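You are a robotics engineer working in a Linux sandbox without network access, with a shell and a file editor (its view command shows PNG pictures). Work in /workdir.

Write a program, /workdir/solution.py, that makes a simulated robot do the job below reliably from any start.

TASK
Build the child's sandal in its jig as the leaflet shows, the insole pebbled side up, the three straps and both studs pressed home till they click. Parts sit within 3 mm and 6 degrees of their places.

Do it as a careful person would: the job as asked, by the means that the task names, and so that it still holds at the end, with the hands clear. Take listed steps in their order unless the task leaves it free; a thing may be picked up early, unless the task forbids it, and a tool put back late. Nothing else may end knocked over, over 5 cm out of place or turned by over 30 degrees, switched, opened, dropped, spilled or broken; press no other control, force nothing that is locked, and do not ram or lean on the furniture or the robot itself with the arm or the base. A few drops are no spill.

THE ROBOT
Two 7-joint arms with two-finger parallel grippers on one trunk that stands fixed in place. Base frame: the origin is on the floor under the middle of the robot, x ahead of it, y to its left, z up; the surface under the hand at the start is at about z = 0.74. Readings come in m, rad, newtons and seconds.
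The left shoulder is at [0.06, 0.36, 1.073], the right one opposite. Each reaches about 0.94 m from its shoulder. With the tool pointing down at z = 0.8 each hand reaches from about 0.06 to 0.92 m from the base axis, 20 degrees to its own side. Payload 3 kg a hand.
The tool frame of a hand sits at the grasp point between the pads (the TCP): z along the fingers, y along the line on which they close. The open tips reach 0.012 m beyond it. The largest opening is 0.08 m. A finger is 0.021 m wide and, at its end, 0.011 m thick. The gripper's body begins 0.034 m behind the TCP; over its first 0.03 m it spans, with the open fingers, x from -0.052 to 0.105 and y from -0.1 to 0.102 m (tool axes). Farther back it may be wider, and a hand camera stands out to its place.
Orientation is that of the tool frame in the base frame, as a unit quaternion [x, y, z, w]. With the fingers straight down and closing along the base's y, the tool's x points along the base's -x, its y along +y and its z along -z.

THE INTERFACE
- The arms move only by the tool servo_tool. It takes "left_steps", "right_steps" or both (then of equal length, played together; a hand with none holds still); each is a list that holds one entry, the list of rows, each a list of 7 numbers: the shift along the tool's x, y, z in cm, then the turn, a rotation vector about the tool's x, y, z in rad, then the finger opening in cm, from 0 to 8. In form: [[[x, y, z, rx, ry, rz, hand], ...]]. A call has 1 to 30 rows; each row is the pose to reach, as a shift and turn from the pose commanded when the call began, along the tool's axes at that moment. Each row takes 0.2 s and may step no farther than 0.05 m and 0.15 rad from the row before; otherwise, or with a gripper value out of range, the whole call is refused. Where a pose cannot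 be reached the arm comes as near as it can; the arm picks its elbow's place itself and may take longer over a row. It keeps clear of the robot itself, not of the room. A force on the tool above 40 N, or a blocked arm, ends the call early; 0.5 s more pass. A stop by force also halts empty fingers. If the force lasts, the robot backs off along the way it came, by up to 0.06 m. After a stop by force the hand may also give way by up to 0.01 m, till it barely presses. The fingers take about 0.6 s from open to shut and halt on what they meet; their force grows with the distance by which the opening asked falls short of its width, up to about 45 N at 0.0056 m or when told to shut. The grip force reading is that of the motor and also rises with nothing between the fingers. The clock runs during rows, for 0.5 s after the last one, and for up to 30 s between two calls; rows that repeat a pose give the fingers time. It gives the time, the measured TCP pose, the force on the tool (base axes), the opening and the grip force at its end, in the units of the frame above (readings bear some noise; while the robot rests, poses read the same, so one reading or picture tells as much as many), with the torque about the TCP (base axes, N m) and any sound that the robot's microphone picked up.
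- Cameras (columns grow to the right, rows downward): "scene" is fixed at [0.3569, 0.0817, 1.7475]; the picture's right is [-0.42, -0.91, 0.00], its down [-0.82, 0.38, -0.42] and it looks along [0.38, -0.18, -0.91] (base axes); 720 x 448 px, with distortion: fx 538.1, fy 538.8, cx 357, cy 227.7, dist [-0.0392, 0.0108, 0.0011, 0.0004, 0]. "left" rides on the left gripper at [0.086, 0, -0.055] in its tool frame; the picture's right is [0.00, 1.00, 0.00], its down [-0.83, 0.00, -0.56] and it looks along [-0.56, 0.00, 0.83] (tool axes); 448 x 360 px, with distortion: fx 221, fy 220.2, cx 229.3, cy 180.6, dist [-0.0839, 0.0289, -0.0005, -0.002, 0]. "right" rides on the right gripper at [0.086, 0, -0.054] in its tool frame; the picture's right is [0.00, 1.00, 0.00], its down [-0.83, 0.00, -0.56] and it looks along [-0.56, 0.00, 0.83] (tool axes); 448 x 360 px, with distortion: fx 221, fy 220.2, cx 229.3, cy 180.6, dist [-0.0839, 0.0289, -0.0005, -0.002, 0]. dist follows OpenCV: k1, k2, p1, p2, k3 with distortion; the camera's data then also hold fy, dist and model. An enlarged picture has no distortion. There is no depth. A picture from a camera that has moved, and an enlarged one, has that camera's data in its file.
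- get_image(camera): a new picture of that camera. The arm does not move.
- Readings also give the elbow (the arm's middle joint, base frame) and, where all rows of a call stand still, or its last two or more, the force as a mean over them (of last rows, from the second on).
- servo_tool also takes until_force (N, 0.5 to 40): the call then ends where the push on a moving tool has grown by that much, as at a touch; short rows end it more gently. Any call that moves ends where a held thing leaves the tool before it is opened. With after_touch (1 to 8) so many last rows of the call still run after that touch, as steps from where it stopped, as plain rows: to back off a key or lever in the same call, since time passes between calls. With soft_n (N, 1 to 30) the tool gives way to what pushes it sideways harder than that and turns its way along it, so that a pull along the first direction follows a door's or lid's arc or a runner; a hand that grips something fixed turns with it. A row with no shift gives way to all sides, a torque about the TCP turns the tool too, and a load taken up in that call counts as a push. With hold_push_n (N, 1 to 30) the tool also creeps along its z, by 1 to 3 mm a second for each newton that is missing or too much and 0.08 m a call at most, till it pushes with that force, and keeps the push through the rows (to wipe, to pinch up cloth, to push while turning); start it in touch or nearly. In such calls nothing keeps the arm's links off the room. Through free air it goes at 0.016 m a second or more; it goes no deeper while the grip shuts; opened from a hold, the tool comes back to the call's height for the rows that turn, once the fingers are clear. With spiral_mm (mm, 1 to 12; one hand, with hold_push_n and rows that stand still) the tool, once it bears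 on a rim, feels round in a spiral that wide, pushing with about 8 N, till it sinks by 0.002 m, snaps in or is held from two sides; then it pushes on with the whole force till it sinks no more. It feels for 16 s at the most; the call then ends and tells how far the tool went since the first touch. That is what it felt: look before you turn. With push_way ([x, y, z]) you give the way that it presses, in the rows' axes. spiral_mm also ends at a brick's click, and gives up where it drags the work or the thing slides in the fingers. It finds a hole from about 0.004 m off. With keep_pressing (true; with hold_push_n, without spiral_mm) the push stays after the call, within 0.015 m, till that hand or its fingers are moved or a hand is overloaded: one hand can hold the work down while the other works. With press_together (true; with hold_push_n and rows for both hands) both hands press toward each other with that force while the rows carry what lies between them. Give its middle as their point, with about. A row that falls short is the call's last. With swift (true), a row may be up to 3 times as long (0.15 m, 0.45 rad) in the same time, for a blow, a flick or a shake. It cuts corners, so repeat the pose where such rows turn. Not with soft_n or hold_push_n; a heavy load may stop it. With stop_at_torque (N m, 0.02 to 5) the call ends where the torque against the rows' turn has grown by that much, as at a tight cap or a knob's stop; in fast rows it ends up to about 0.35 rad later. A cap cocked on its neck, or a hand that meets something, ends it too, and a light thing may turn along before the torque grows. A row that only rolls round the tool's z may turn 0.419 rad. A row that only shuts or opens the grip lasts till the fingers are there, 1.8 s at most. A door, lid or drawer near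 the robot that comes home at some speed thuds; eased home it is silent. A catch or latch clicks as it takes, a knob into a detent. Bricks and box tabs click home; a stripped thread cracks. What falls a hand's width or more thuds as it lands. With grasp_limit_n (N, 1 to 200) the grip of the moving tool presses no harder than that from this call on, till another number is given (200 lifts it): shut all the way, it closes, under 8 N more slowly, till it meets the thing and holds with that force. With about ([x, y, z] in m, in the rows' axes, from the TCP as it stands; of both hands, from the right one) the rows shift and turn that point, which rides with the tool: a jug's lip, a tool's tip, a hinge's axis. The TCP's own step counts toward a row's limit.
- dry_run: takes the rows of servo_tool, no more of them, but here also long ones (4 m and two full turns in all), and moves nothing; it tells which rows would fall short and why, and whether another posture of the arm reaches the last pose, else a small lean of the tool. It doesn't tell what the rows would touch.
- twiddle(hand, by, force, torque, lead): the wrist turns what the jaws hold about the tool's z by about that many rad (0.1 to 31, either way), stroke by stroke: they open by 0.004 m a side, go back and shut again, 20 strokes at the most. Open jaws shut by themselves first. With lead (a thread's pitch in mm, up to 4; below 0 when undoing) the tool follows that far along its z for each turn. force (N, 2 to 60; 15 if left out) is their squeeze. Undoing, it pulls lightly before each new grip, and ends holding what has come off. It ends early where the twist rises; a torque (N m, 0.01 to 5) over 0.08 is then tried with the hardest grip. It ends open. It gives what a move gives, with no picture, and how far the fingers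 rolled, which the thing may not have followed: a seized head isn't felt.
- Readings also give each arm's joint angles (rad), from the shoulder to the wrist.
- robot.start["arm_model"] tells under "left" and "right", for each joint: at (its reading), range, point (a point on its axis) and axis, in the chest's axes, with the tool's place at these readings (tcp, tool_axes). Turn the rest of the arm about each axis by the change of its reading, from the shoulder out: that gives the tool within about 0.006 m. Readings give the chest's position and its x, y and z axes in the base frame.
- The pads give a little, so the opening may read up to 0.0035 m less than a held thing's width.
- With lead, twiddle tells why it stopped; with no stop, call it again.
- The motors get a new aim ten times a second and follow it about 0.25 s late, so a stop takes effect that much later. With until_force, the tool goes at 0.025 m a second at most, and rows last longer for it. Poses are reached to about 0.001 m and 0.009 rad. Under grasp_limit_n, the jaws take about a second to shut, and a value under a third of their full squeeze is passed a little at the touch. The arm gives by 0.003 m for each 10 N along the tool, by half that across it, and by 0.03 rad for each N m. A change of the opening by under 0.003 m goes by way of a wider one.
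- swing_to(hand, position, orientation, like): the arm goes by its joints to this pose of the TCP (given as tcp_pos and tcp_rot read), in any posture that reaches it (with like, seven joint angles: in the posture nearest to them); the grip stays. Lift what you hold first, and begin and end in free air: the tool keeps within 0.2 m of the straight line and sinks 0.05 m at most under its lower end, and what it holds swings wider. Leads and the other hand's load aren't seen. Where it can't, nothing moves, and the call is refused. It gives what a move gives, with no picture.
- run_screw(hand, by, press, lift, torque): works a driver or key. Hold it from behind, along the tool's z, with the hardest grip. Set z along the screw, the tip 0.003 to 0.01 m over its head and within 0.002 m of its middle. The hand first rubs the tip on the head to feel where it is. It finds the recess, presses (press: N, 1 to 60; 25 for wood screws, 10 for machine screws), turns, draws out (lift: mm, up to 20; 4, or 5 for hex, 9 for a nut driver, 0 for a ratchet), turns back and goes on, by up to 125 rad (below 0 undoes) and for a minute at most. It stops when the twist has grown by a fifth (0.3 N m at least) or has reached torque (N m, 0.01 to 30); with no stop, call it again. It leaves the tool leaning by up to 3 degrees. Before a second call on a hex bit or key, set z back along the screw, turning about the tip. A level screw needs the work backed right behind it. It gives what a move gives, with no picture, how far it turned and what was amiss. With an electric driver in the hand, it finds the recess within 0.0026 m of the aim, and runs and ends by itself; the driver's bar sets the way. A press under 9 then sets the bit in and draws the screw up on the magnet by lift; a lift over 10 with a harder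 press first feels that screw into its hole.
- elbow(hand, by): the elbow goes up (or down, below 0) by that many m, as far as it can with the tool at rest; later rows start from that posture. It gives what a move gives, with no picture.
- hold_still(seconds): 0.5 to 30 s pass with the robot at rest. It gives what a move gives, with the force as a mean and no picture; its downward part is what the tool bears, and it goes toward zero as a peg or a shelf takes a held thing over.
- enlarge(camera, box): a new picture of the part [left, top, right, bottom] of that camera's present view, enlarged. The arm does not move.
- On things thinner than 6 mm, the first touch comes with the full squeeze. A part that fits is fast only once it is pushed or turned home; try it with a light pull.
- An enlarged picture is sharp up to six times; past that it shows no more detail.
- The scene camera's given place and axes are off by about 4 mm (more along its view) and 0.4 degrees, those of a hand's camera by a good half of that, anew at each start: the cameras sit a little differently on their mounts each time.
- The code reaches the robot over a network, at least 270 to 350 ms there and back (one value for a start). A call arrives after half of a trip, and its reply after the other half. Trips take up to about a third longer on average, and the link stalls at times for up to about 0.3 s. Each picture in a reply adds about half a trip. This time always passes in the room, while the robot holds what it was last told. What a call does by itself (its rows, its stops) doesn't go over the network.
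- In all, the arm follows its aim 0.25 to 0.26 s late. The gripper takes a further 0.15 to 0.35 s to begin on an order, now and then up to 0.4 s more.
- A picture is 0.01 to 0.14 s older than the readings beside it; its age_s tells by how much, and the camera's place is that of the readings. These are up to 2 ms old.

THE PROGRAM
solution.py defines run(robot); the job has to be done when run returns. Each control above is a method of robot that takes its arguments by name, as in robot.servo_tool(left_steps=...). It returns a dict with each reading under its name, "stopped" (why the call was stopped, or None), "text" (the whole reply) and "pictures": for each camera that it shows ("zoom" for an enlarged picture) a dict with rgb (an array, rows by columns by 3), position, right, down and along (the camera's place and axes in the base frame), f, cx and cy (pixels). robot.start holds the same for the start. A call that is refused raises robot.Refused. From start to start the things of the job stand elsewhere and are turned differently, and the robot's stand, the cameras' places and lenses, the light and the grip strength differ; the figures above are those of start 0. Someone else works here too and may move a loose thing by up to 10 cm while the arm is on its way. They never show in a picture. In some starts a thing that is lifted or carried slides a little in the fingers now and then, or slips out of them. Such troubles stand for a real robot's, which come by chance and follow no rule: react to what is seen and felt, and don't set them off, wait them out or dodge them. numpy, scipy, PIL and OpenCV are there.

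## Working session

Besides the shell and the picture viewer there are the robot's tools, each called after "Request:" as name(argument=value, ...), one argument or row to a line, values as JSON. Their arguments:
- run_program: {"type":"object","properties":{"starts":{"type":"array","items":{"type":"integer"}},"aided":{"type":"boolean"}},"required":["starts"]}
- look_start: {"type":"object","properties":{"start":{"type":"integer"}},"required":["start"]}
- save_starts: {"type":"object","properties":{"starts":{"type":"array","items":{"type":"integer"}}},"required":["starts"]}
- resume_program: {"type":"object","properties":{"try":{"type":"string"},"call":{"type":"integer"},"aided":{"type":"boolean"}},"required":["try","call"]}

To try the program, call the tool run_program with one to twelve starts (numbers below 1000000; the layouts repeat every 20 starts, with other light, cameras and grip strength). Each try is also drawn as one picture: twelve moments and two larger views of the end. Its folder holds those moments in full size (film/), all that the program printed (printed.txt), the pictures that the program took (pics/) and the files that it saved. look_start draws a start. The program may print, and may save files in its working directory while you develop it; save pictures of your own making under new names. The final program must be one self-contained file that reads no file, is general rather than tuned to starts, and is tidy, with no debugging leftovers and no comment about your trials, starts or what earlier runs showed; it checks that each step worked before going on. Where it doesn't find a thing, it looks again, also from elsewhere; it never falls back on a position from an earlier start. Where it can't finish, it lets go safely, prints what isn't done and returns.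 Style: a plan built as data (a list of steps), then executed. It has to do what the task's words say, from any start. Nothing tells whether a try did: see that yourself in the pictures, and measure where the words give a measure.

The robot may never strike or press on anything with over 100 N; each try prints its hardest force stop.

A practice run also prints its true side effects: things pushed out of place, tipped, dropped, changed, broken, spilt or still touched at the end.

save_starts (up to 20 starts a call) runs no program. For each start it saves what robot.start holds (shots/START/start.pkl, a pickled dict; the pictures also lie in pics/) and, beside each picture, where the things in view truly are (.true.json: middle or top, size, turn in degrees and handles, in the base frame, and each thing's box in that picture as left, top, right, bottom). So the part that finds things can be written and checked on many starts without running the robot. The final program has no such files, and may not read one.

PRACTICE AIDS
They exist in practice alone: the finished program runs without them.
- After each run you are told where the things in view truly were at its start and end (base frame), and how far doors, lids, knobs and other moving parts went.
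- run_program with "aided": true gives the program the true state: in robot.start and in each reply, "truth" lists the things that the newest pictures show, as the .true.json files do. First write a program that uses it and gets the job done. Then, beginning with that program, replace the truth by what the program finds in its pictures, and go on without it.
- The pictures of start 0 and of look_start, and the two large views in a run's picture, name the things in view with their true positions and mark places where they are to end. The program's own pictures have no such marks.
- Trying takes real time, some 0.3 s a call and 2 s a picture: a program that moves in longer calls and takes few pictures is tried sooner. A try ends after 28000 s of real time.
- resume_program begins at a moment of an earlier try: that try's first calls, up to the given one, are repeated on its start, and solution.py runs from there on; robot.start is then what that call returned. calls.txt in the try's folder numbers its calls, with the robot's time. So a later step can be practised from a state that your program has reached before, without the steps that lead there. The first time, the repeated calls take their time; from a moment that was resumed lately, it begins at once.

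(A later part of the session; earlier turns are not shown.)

View /workdir/pics/chk_a.png

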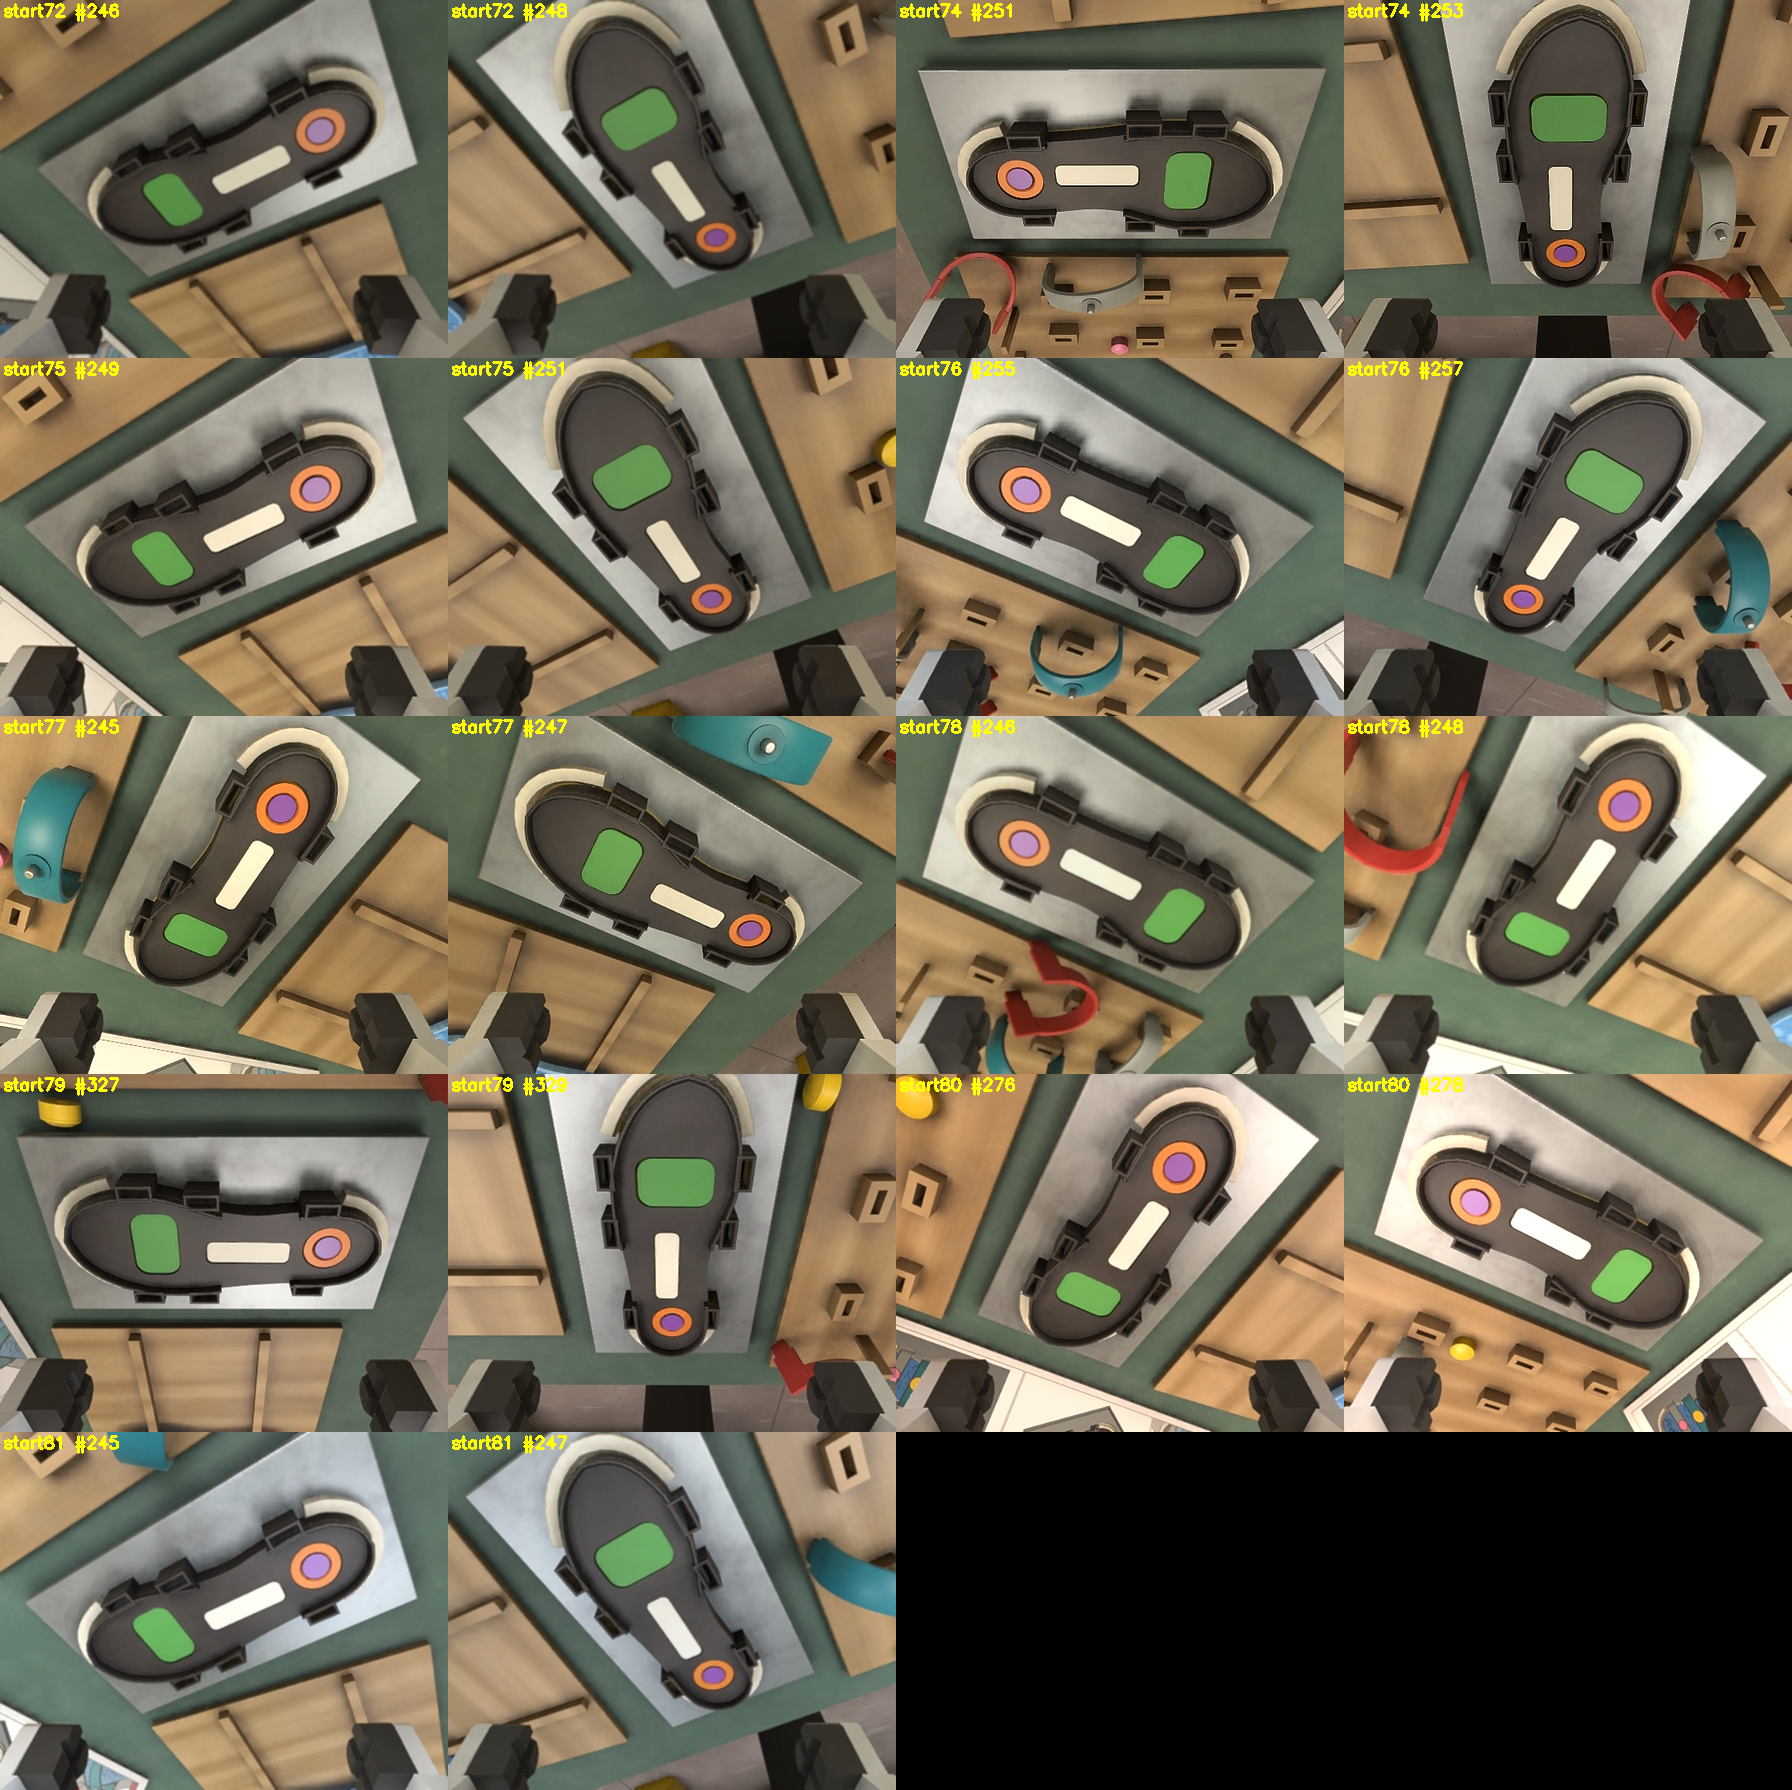

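View /workdir/pics/chk_b.png

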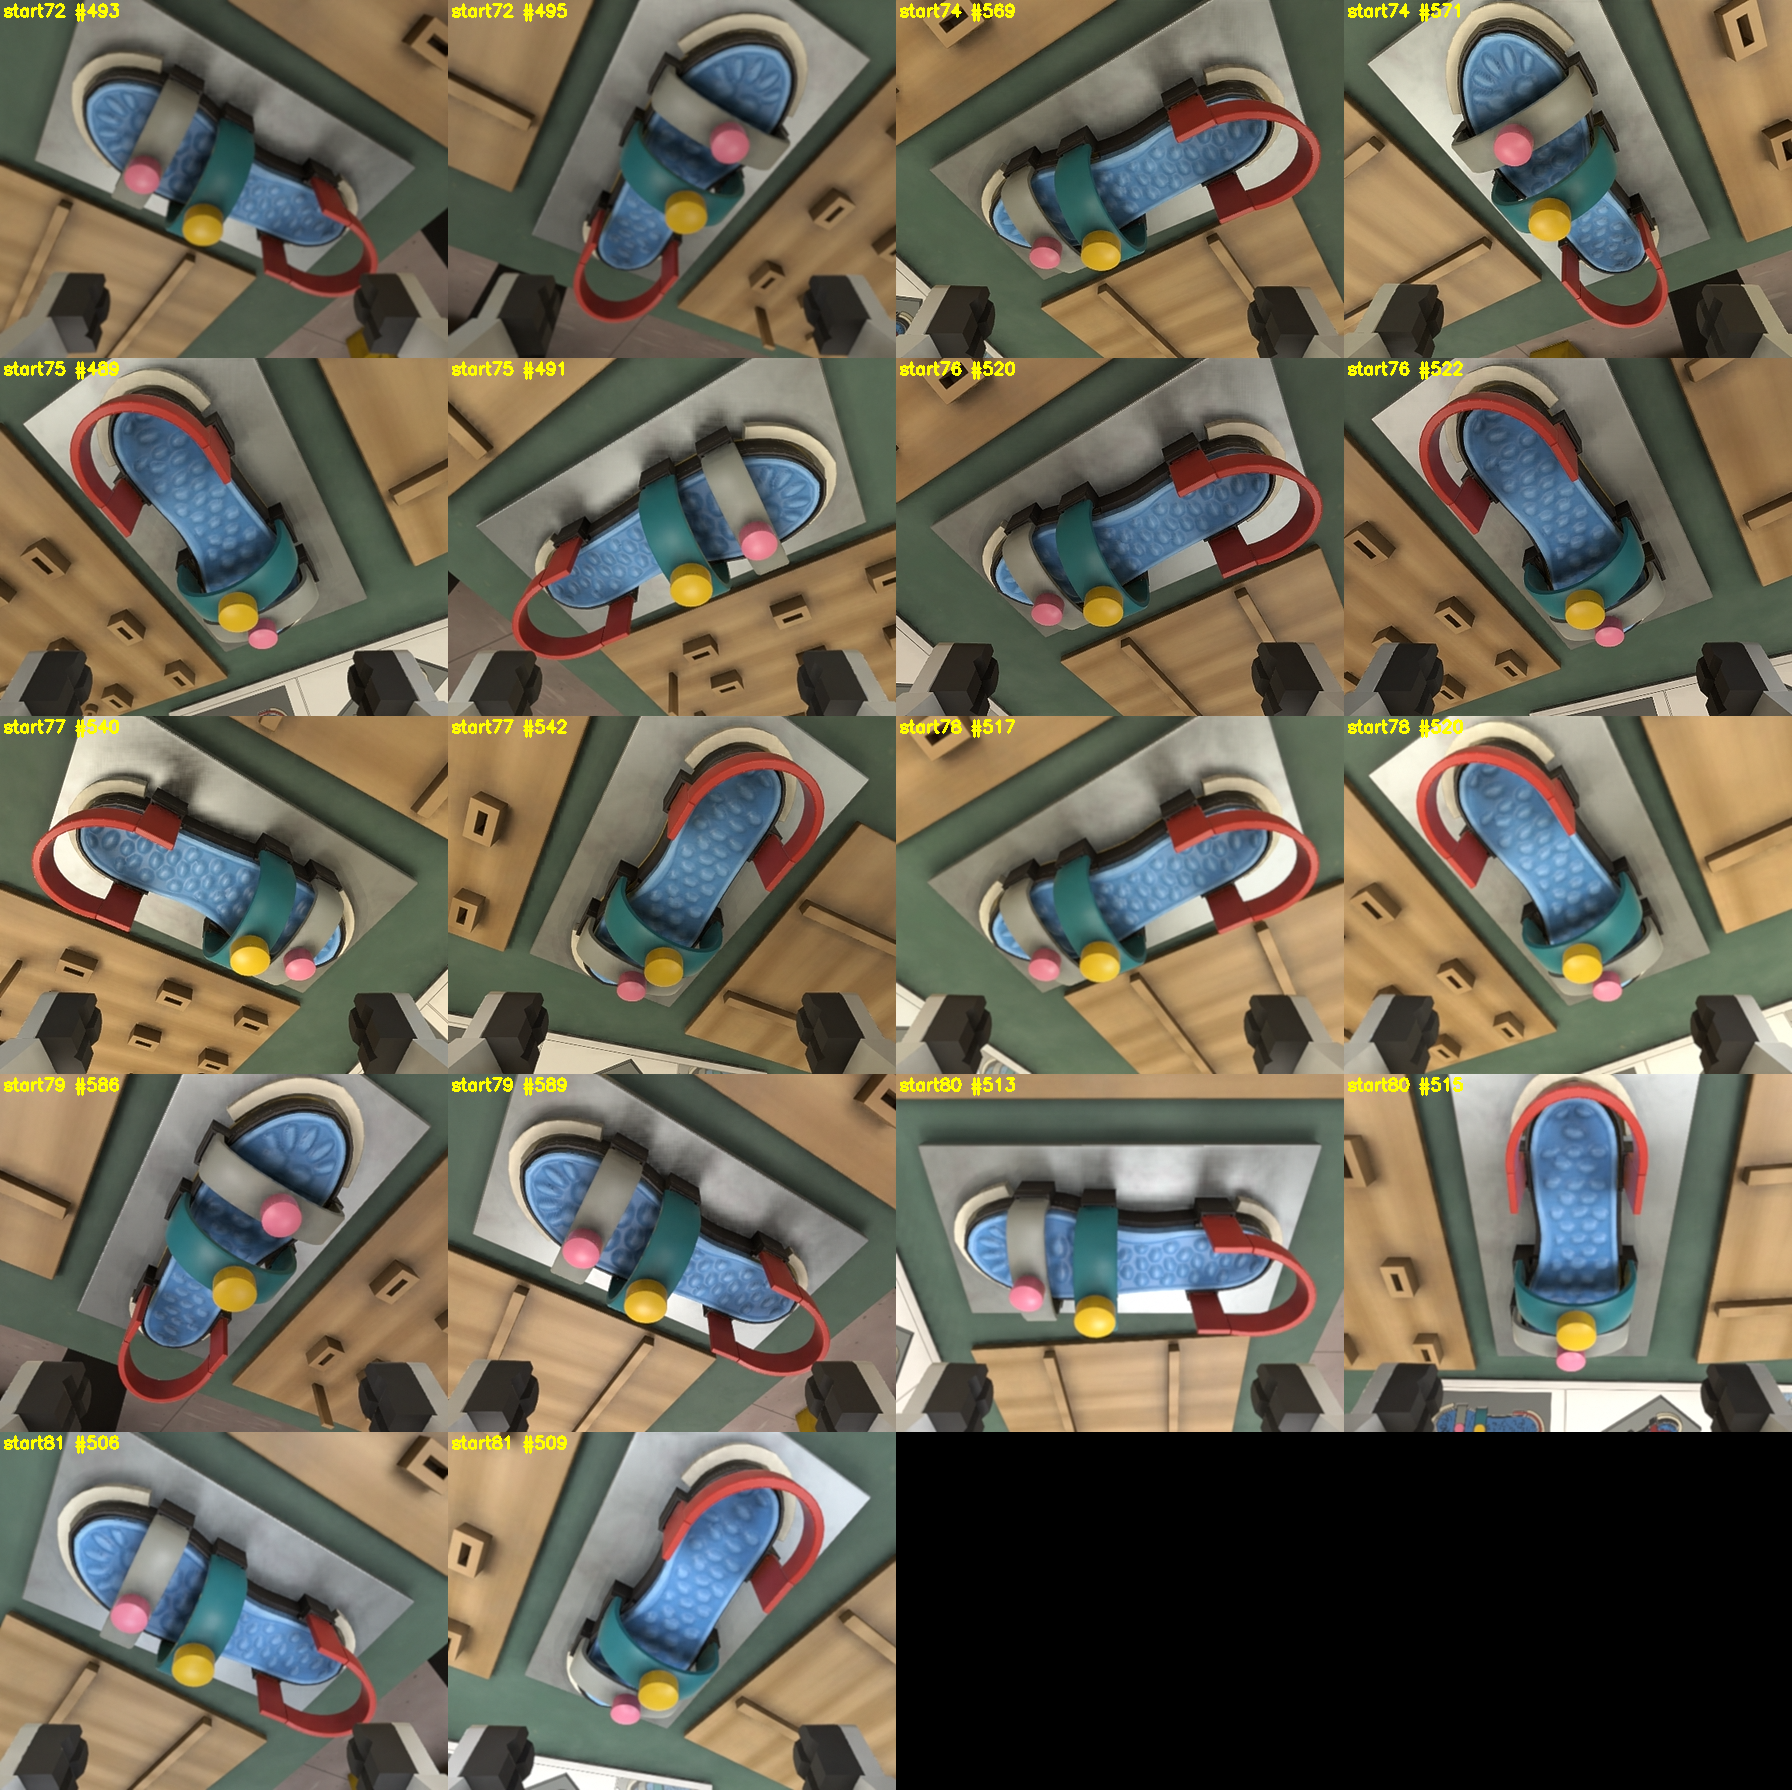

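View /workdir/runs/035_start82/film.png

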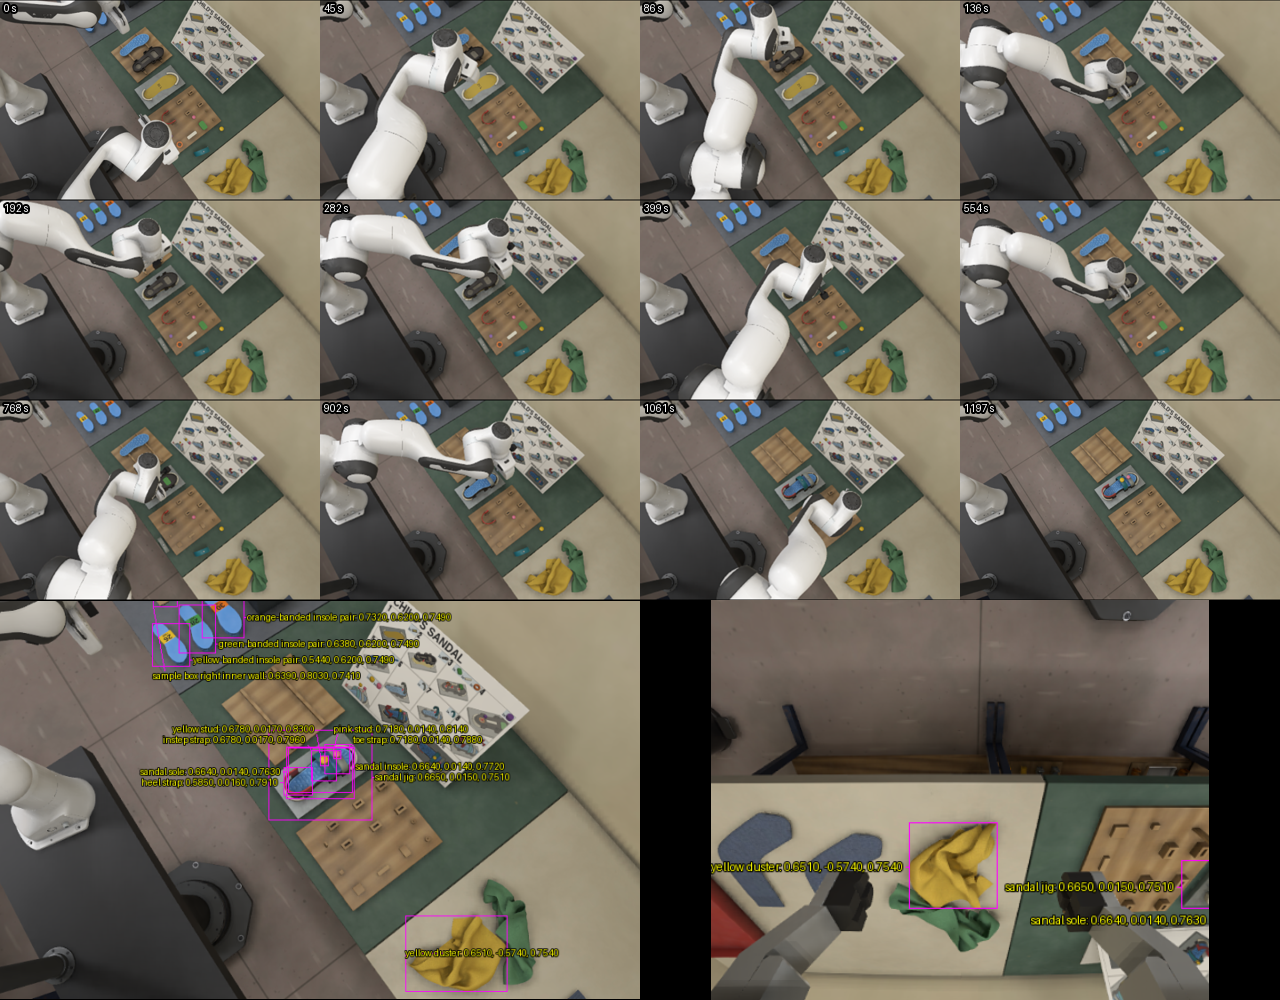

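```bash
cd /workdir; cat runs/035_start82/printed.txt | head -20; ls runs/035_start82/pics | wc -l; ls runs/035_start82/pics | grep png | tr '\n' ' ' | cut -c1-3500; echo; sed -n 58,330p runs/035_start82/calls.txt | awk '{printf "%s:%s:%s ", $1,$2,substr($4,1,2)}'; cat mont.py
```

```text
sole: the left hand was stopped (stopped in row 1 (left hand): the held thing left the tool; the commanded pose is now the measured one); looking again.
Starting the step over, because the sole would not go in.
The sandal is built.
336
000_left.png 000_right.png 000_scene.png 002_zoom.png 004_zoom.png 008_zoom.png 009_zoom.png 012_zoom.png 013_zoom.png 016_zoom.png 017_zoom.png 019_zoom.png 020_zoom.png 023_zoom.png 024_zoom.png 028_zoom.png 029_zoom.png 032_zoom.png 033_zoom.png 035_zoom.png 036_zoom.png 039_zoom.png 040_zoom.png 042_zoom.png 044_zoom.png 046_zoom.png 049_zoom.png 052_zoom.png 054_zoom.png 057_zoom.png 059_zoom.png 062_zoom.png 066_zoom.png 069_zoom.png 071_zoom.png 075_zoom.png 085_zoom.png 087_zoom.png 128_zoom.png 130_zoom.png 133_zoom.png 135_zoom.png 153_zoom.png 155_zoom.png 157_zoom.png 160_zoom.png 176_zoom.png 178_zoom.png 180_zoom.png 182_zoom.png 186_zoom.png 196_zoom.png 198_zoom.png 201_zoom.png 204_zoom.png 206_zoom.png 208_zoom.png 210_zoom.png 212_zoom.png 214_zoom.png 217_zoom.png 219_zoom.png 221_zoom.png 223_zoom.png 225_zoom.png 227_zoom.png 230_zoom.png 232_zoom.png 234_zoom.png 236_zoom.png 238_zoom.png 240_zoom.png 242_zoom.png 245_zoom.png 247_zoom.png 267_zoom.png 269_zoom.png 271_zoom.png 273_zoom.png 290_zoom.png 292_zoom.png 294_zoom.png 296_zoom.png 299_zoom.png 308_zoom.png 310_zoom.png 331_zoom.png 333_zoom.png 336_zoom.png 338_zoom.png 341_zoom.png 350_zoom.png 352_zoom.png 361_zoom.png 363_zoom.png 366_zoom.png 368_zoom.png 371_zoom.png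 379_zoom.png 381_zoom.png 392_zoom.png 394_zoom.png 396_zoom.png 398_zoom.png 401_zoom.png 411_zoom.png 414_zoom.png 424_zoom.png 426_zoom.png 428_zoom.png 430_zoom.png 434_zoom.png 443_zoom.png 445_zoom.png 455_zoom.png 458_zoom.png 460_zoom.png 462_zoom.png 464_zoom.png 466_zoom.png 469_zoom.png 471_zoom.png 474_zoom.png 483_zoom.png 485_zoom.png 499_zoom.png 501_zoom.png 503_zoom.png 505_zoom.png 509_zoom.png 518_zoom.png 520_zoom.png 538_zoom.png 540_zoom.png 543_zoom.png 545_zoom.png 548_zoom.png 557_zoom.png 559_zoom.png 577_zoom.png 579_zoom.png 581_zoom.png 583_zoom.png 587_zoom.png 596_zoom.png 598_zoom.png 615_zoom.png 617_zoom.png 620_zoom.png 622_zoom.png 626_zoom.png 634_zoom.png 636_zoom.png 651_zoom.png 653_zoom.png 655_zoom.png 657_zoom.png 661_zoom.png 669_zoom.png 671_zoom.png 686_zoom.png 688_zoom.png 690_zoom.png 692_zoom.png 695_zoom.png 697_zoom.png 699_zoom.png 701_zoom.png 

58:112.9:sw 59:114.7:se 60:115.1:en 61:118.7:se 62:121.2:se 63:123.3:se 64:125.0:se 65:126.1:se 66:128.3:sw 67:129.7:ho 68:130.1:en 69:132.6:se 70:132.9:en 71:135.3:se 72:136.7:se 73:138.0:se 74:139.3:se 75:140.7:se 76:142.0:se 77:143.7:se 78:145.1:se 79:146.3:se 80:147.6:se 81:149.5:se 82:150.7:se 83:152.0:se 84:153.3:se 85:155.0:se 86:156.3:se 87:157.6:se 88:159.3:se 89:160.6:se 90:162.0:se 91:163.0:se 92:164.7:se 93:166.1:se 94:167.4:se 95:168.4:se 96:169.6:se 97:172.0:se 98:173.3:se 99:174.4:se 100:176.1:se 101:178.4:se 102:179.8:se 103:181.3:sw 104:182.9:se 105:183.4:en 106:187.1:sw 107:187.5:en 108:191.6:sw 109:192.0:en 110:196.6:sw 111:197.0:en 112:205.1:sw 113:207.2:se 114:209.5:se 115:215.0:se 116:217.7:se 117:219.4:se 118:221.1:se 119:222.8:se 120:224.0:se 121:225.2:se 122:227.4:se 123:228.8:se 124:230.2:sw 125:232.3:se 126:232.7:en 127:236.3:sw 128:236.7:en 129:241.1:sw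 130:241.4:en 131:246.0:sw 132:246.4:en 133:254.6:sw 134:256.7:se 135:259.0:se 136:265.9:se 137:267.5:se 138:270.2:se 139:271.9:se 140:273.2:se 141:274.2:se 142:276.5:se 143:277.9:se 144:279.4:sw 145:281.5:se 146:281.9:en 147:285.3:sw 148:285.7:en 149:290.1:sw 150:290.6:en 151:295.1:sw 152:295.6:en 153:303.6:sw 154:305.2:se 155:305.6:en 156:309.2:se 157:311.6:se 158:313.7:se 159:315.5:se 160:316.5:se 161:318.1:se 162:320.7:sw 163:323.7:se 164:324.1:en 165:327.5:sw 166:327.9:en 167:331.1:sw 168:334.5:sw 169:334.9:en 170:339.1:sw 171:339.5:en 172:341.7:sw 173:342.1:en 174:345.6:sw 175:345.9:en 176:348.3:sw 177:348.8:en 178:352.2:sw 179:352.6:en 180:354.8:sw 181:355.2:en 182:358.7:sw 183:359.0:en 184:361.2:sw 185:361.6:en 186:365.1:sw 187:365.5:en 188:368.1:sw 189:368.4:en 190:371.8:sw 191:372.1:en 192:374.5:sw 193:374.9:en 194:378.4:sw 195:378.8:en 196:381.2:sw 197:381.5:en 198:385.0:sw 199:385.3:en 200:387.7:sw 201:388.0:en 202:391.5:sw 203:391.8:en 204:394.4:sw 205:394.8:en 206:398.3:sw 207:398.7:en 208:403.4:sw 209:403.7:en 210:407.4:sw 211:407.7:en 212:413.2:sw 213:417.2:sw 214:419.3:se 215:421.4:se 216:427.3:se 217:430.0:se 218:431.7:se 219:433.3:se 220:434.8:se 221:436.0:se 222:437.3:se 223:438.4:se 224:439.5:se 225:441.9:se 226:443.3:se 227:444.7:sw 228:446.7:se 229:447.0:en 230:450.4:sw 231:450.7:en 232:454.6:sw 233:455.0:en 234:459.5:sw 235:459.8:en 236:468.4:sw 237:470.4:se 238:472.7:se 239:479.5:se 240:481.2:se 241:483.9:se 242:485.6:se 243:486.8:se 244:488.1:se 245:489.4:se 246:491.7:se 247:493.1:se 248:494.7:sw 249:496.7:se 250:497.2:en 251:500.6:sw 252:501.0:en 253:506.3:sw 254:506.7:en 255:510.5:sw 256:510.9:en 257:514.5:sw 258:516.1:se 259:516.5:en 260:520.4:se 261:522.9:se 262:525.1:se 263:526.8:se 264:527.9:se 265:529.1:sw 266:530.4:ho 267:530.8:en 268:533.0:se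 269:533.4:en 270:535.6:se 271:536.9:se 272:538.1:se 273:539.4:se 274:540.7:se 275:542.4:se 276:543.8:se 277:545.0:se 278:546.1:se 279:547.1:se 280:548.2:se 281:549.3:se 282:550.4:se 283:551.7:se 284:554.1:se 285:556.4:se 286:558.0:se 287:559.9:sw 288:561.5:se 289:561.9:en 290:565.5:sw 291:565.9:en 292:569.5:sw 293:572.9:sw 294:573.3:en 295:576.9:sw 296:577.3:en 297:579.4:sw 298:582.0:se 299:582.4:en 300:586.1:se 301:588.5:se 302:590.0:se 303:591.8:se 304:592.9:se 305:594.9:sw 306:596.3:ho 307:596.7:en 308:598.6:se 309:599.0:en 310:601.0:se 311:602.7:se 312:603.8:se 313:605.4:se 314:607.6:se 315:609.1:se 316:610.3:sw 317:612.4:se 318:612.9:en 319:616.3:sw 320:616.6:en 321:619.8:sw 322:620.4:en 323:623.8:sw 324:624.2:en 325:625.9:sw 326:627.6:se 327:628.0:en 328:631.6:se 329:634.0:se 330:636.2:se import sys,cv2,numpy as np,glob
def mont(files,out,cols=3,scale=1.0,gamma=1.0,label=True):
    ims=[]
    for f in files:
        im=cv2.imread(f) if isinstance(f,str) else f
        if gamma!=1: im=(255*(im/255.)**gamma).astype(np.uint8)
        if scale!=1: im=cv2.resize(im,None,fx=scale,fy=scale,interpolation=cv2.INTER_AREA if scale<1 else cv2.INTER_CUBIC)
        im=im.copy()
        if label and isinstance(f,str): cv2.putText(im,f.split('/')[-1][:-4],(3,12),0,.4,(0,255,255),1)
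        ims.append(im)
    H=max(i.shape[0] for i in ims);W=max(i.shape[1] for i in ims)
    rows=-(-len(ims)//cols); o=np.zeros((rows*H,cols*W,3),np.uint8)
    for k,i in enumerate(ims): o[k//cols*H:k//cols*H+i.shape[0],k%cols*W:k%cols*W+i.shape[1]]=i
    cv2.imwrite(out,o)
if __name__=='__main__':
    mont(sys.argv[5:],sys.argv[1],int(sys.argv[2]),float(sys.argv[3]),float(sys.argv[4]))
```

```bash
cd /workdir/runs/035_start82/pics; python3 /workdir/mont.py /workdir/pics/a82.png 4 1.0 0.8 066_zoom.png 069_zoom.png 071_zoom.png 075_zoom.png 085_zoom.png 087_zoom.png 128_zoom.png 130_zoom.png 133_zoom.png 135_zoom.png 153_zoom.png 155_zoom.png 176_zoom.png 178_zoom.png 186_zoom.png 196_zoom.png; python3 /workdir/mont.py /workdir/pics/b82.png 4 1.0 0.8 198_zoom.png 201_zoom.png 240_zoom.png 242_zoom.png 267_zoom.png 269_zoom.png 290_zoom.png 292_zoom.png 299_zoom.png 308_zoom.png 310_zoom.png 331_zoom.png 464_zoom.png 466_zoom.png 699_zoom.png 701_zoom.png
```

```text
(no output)
```

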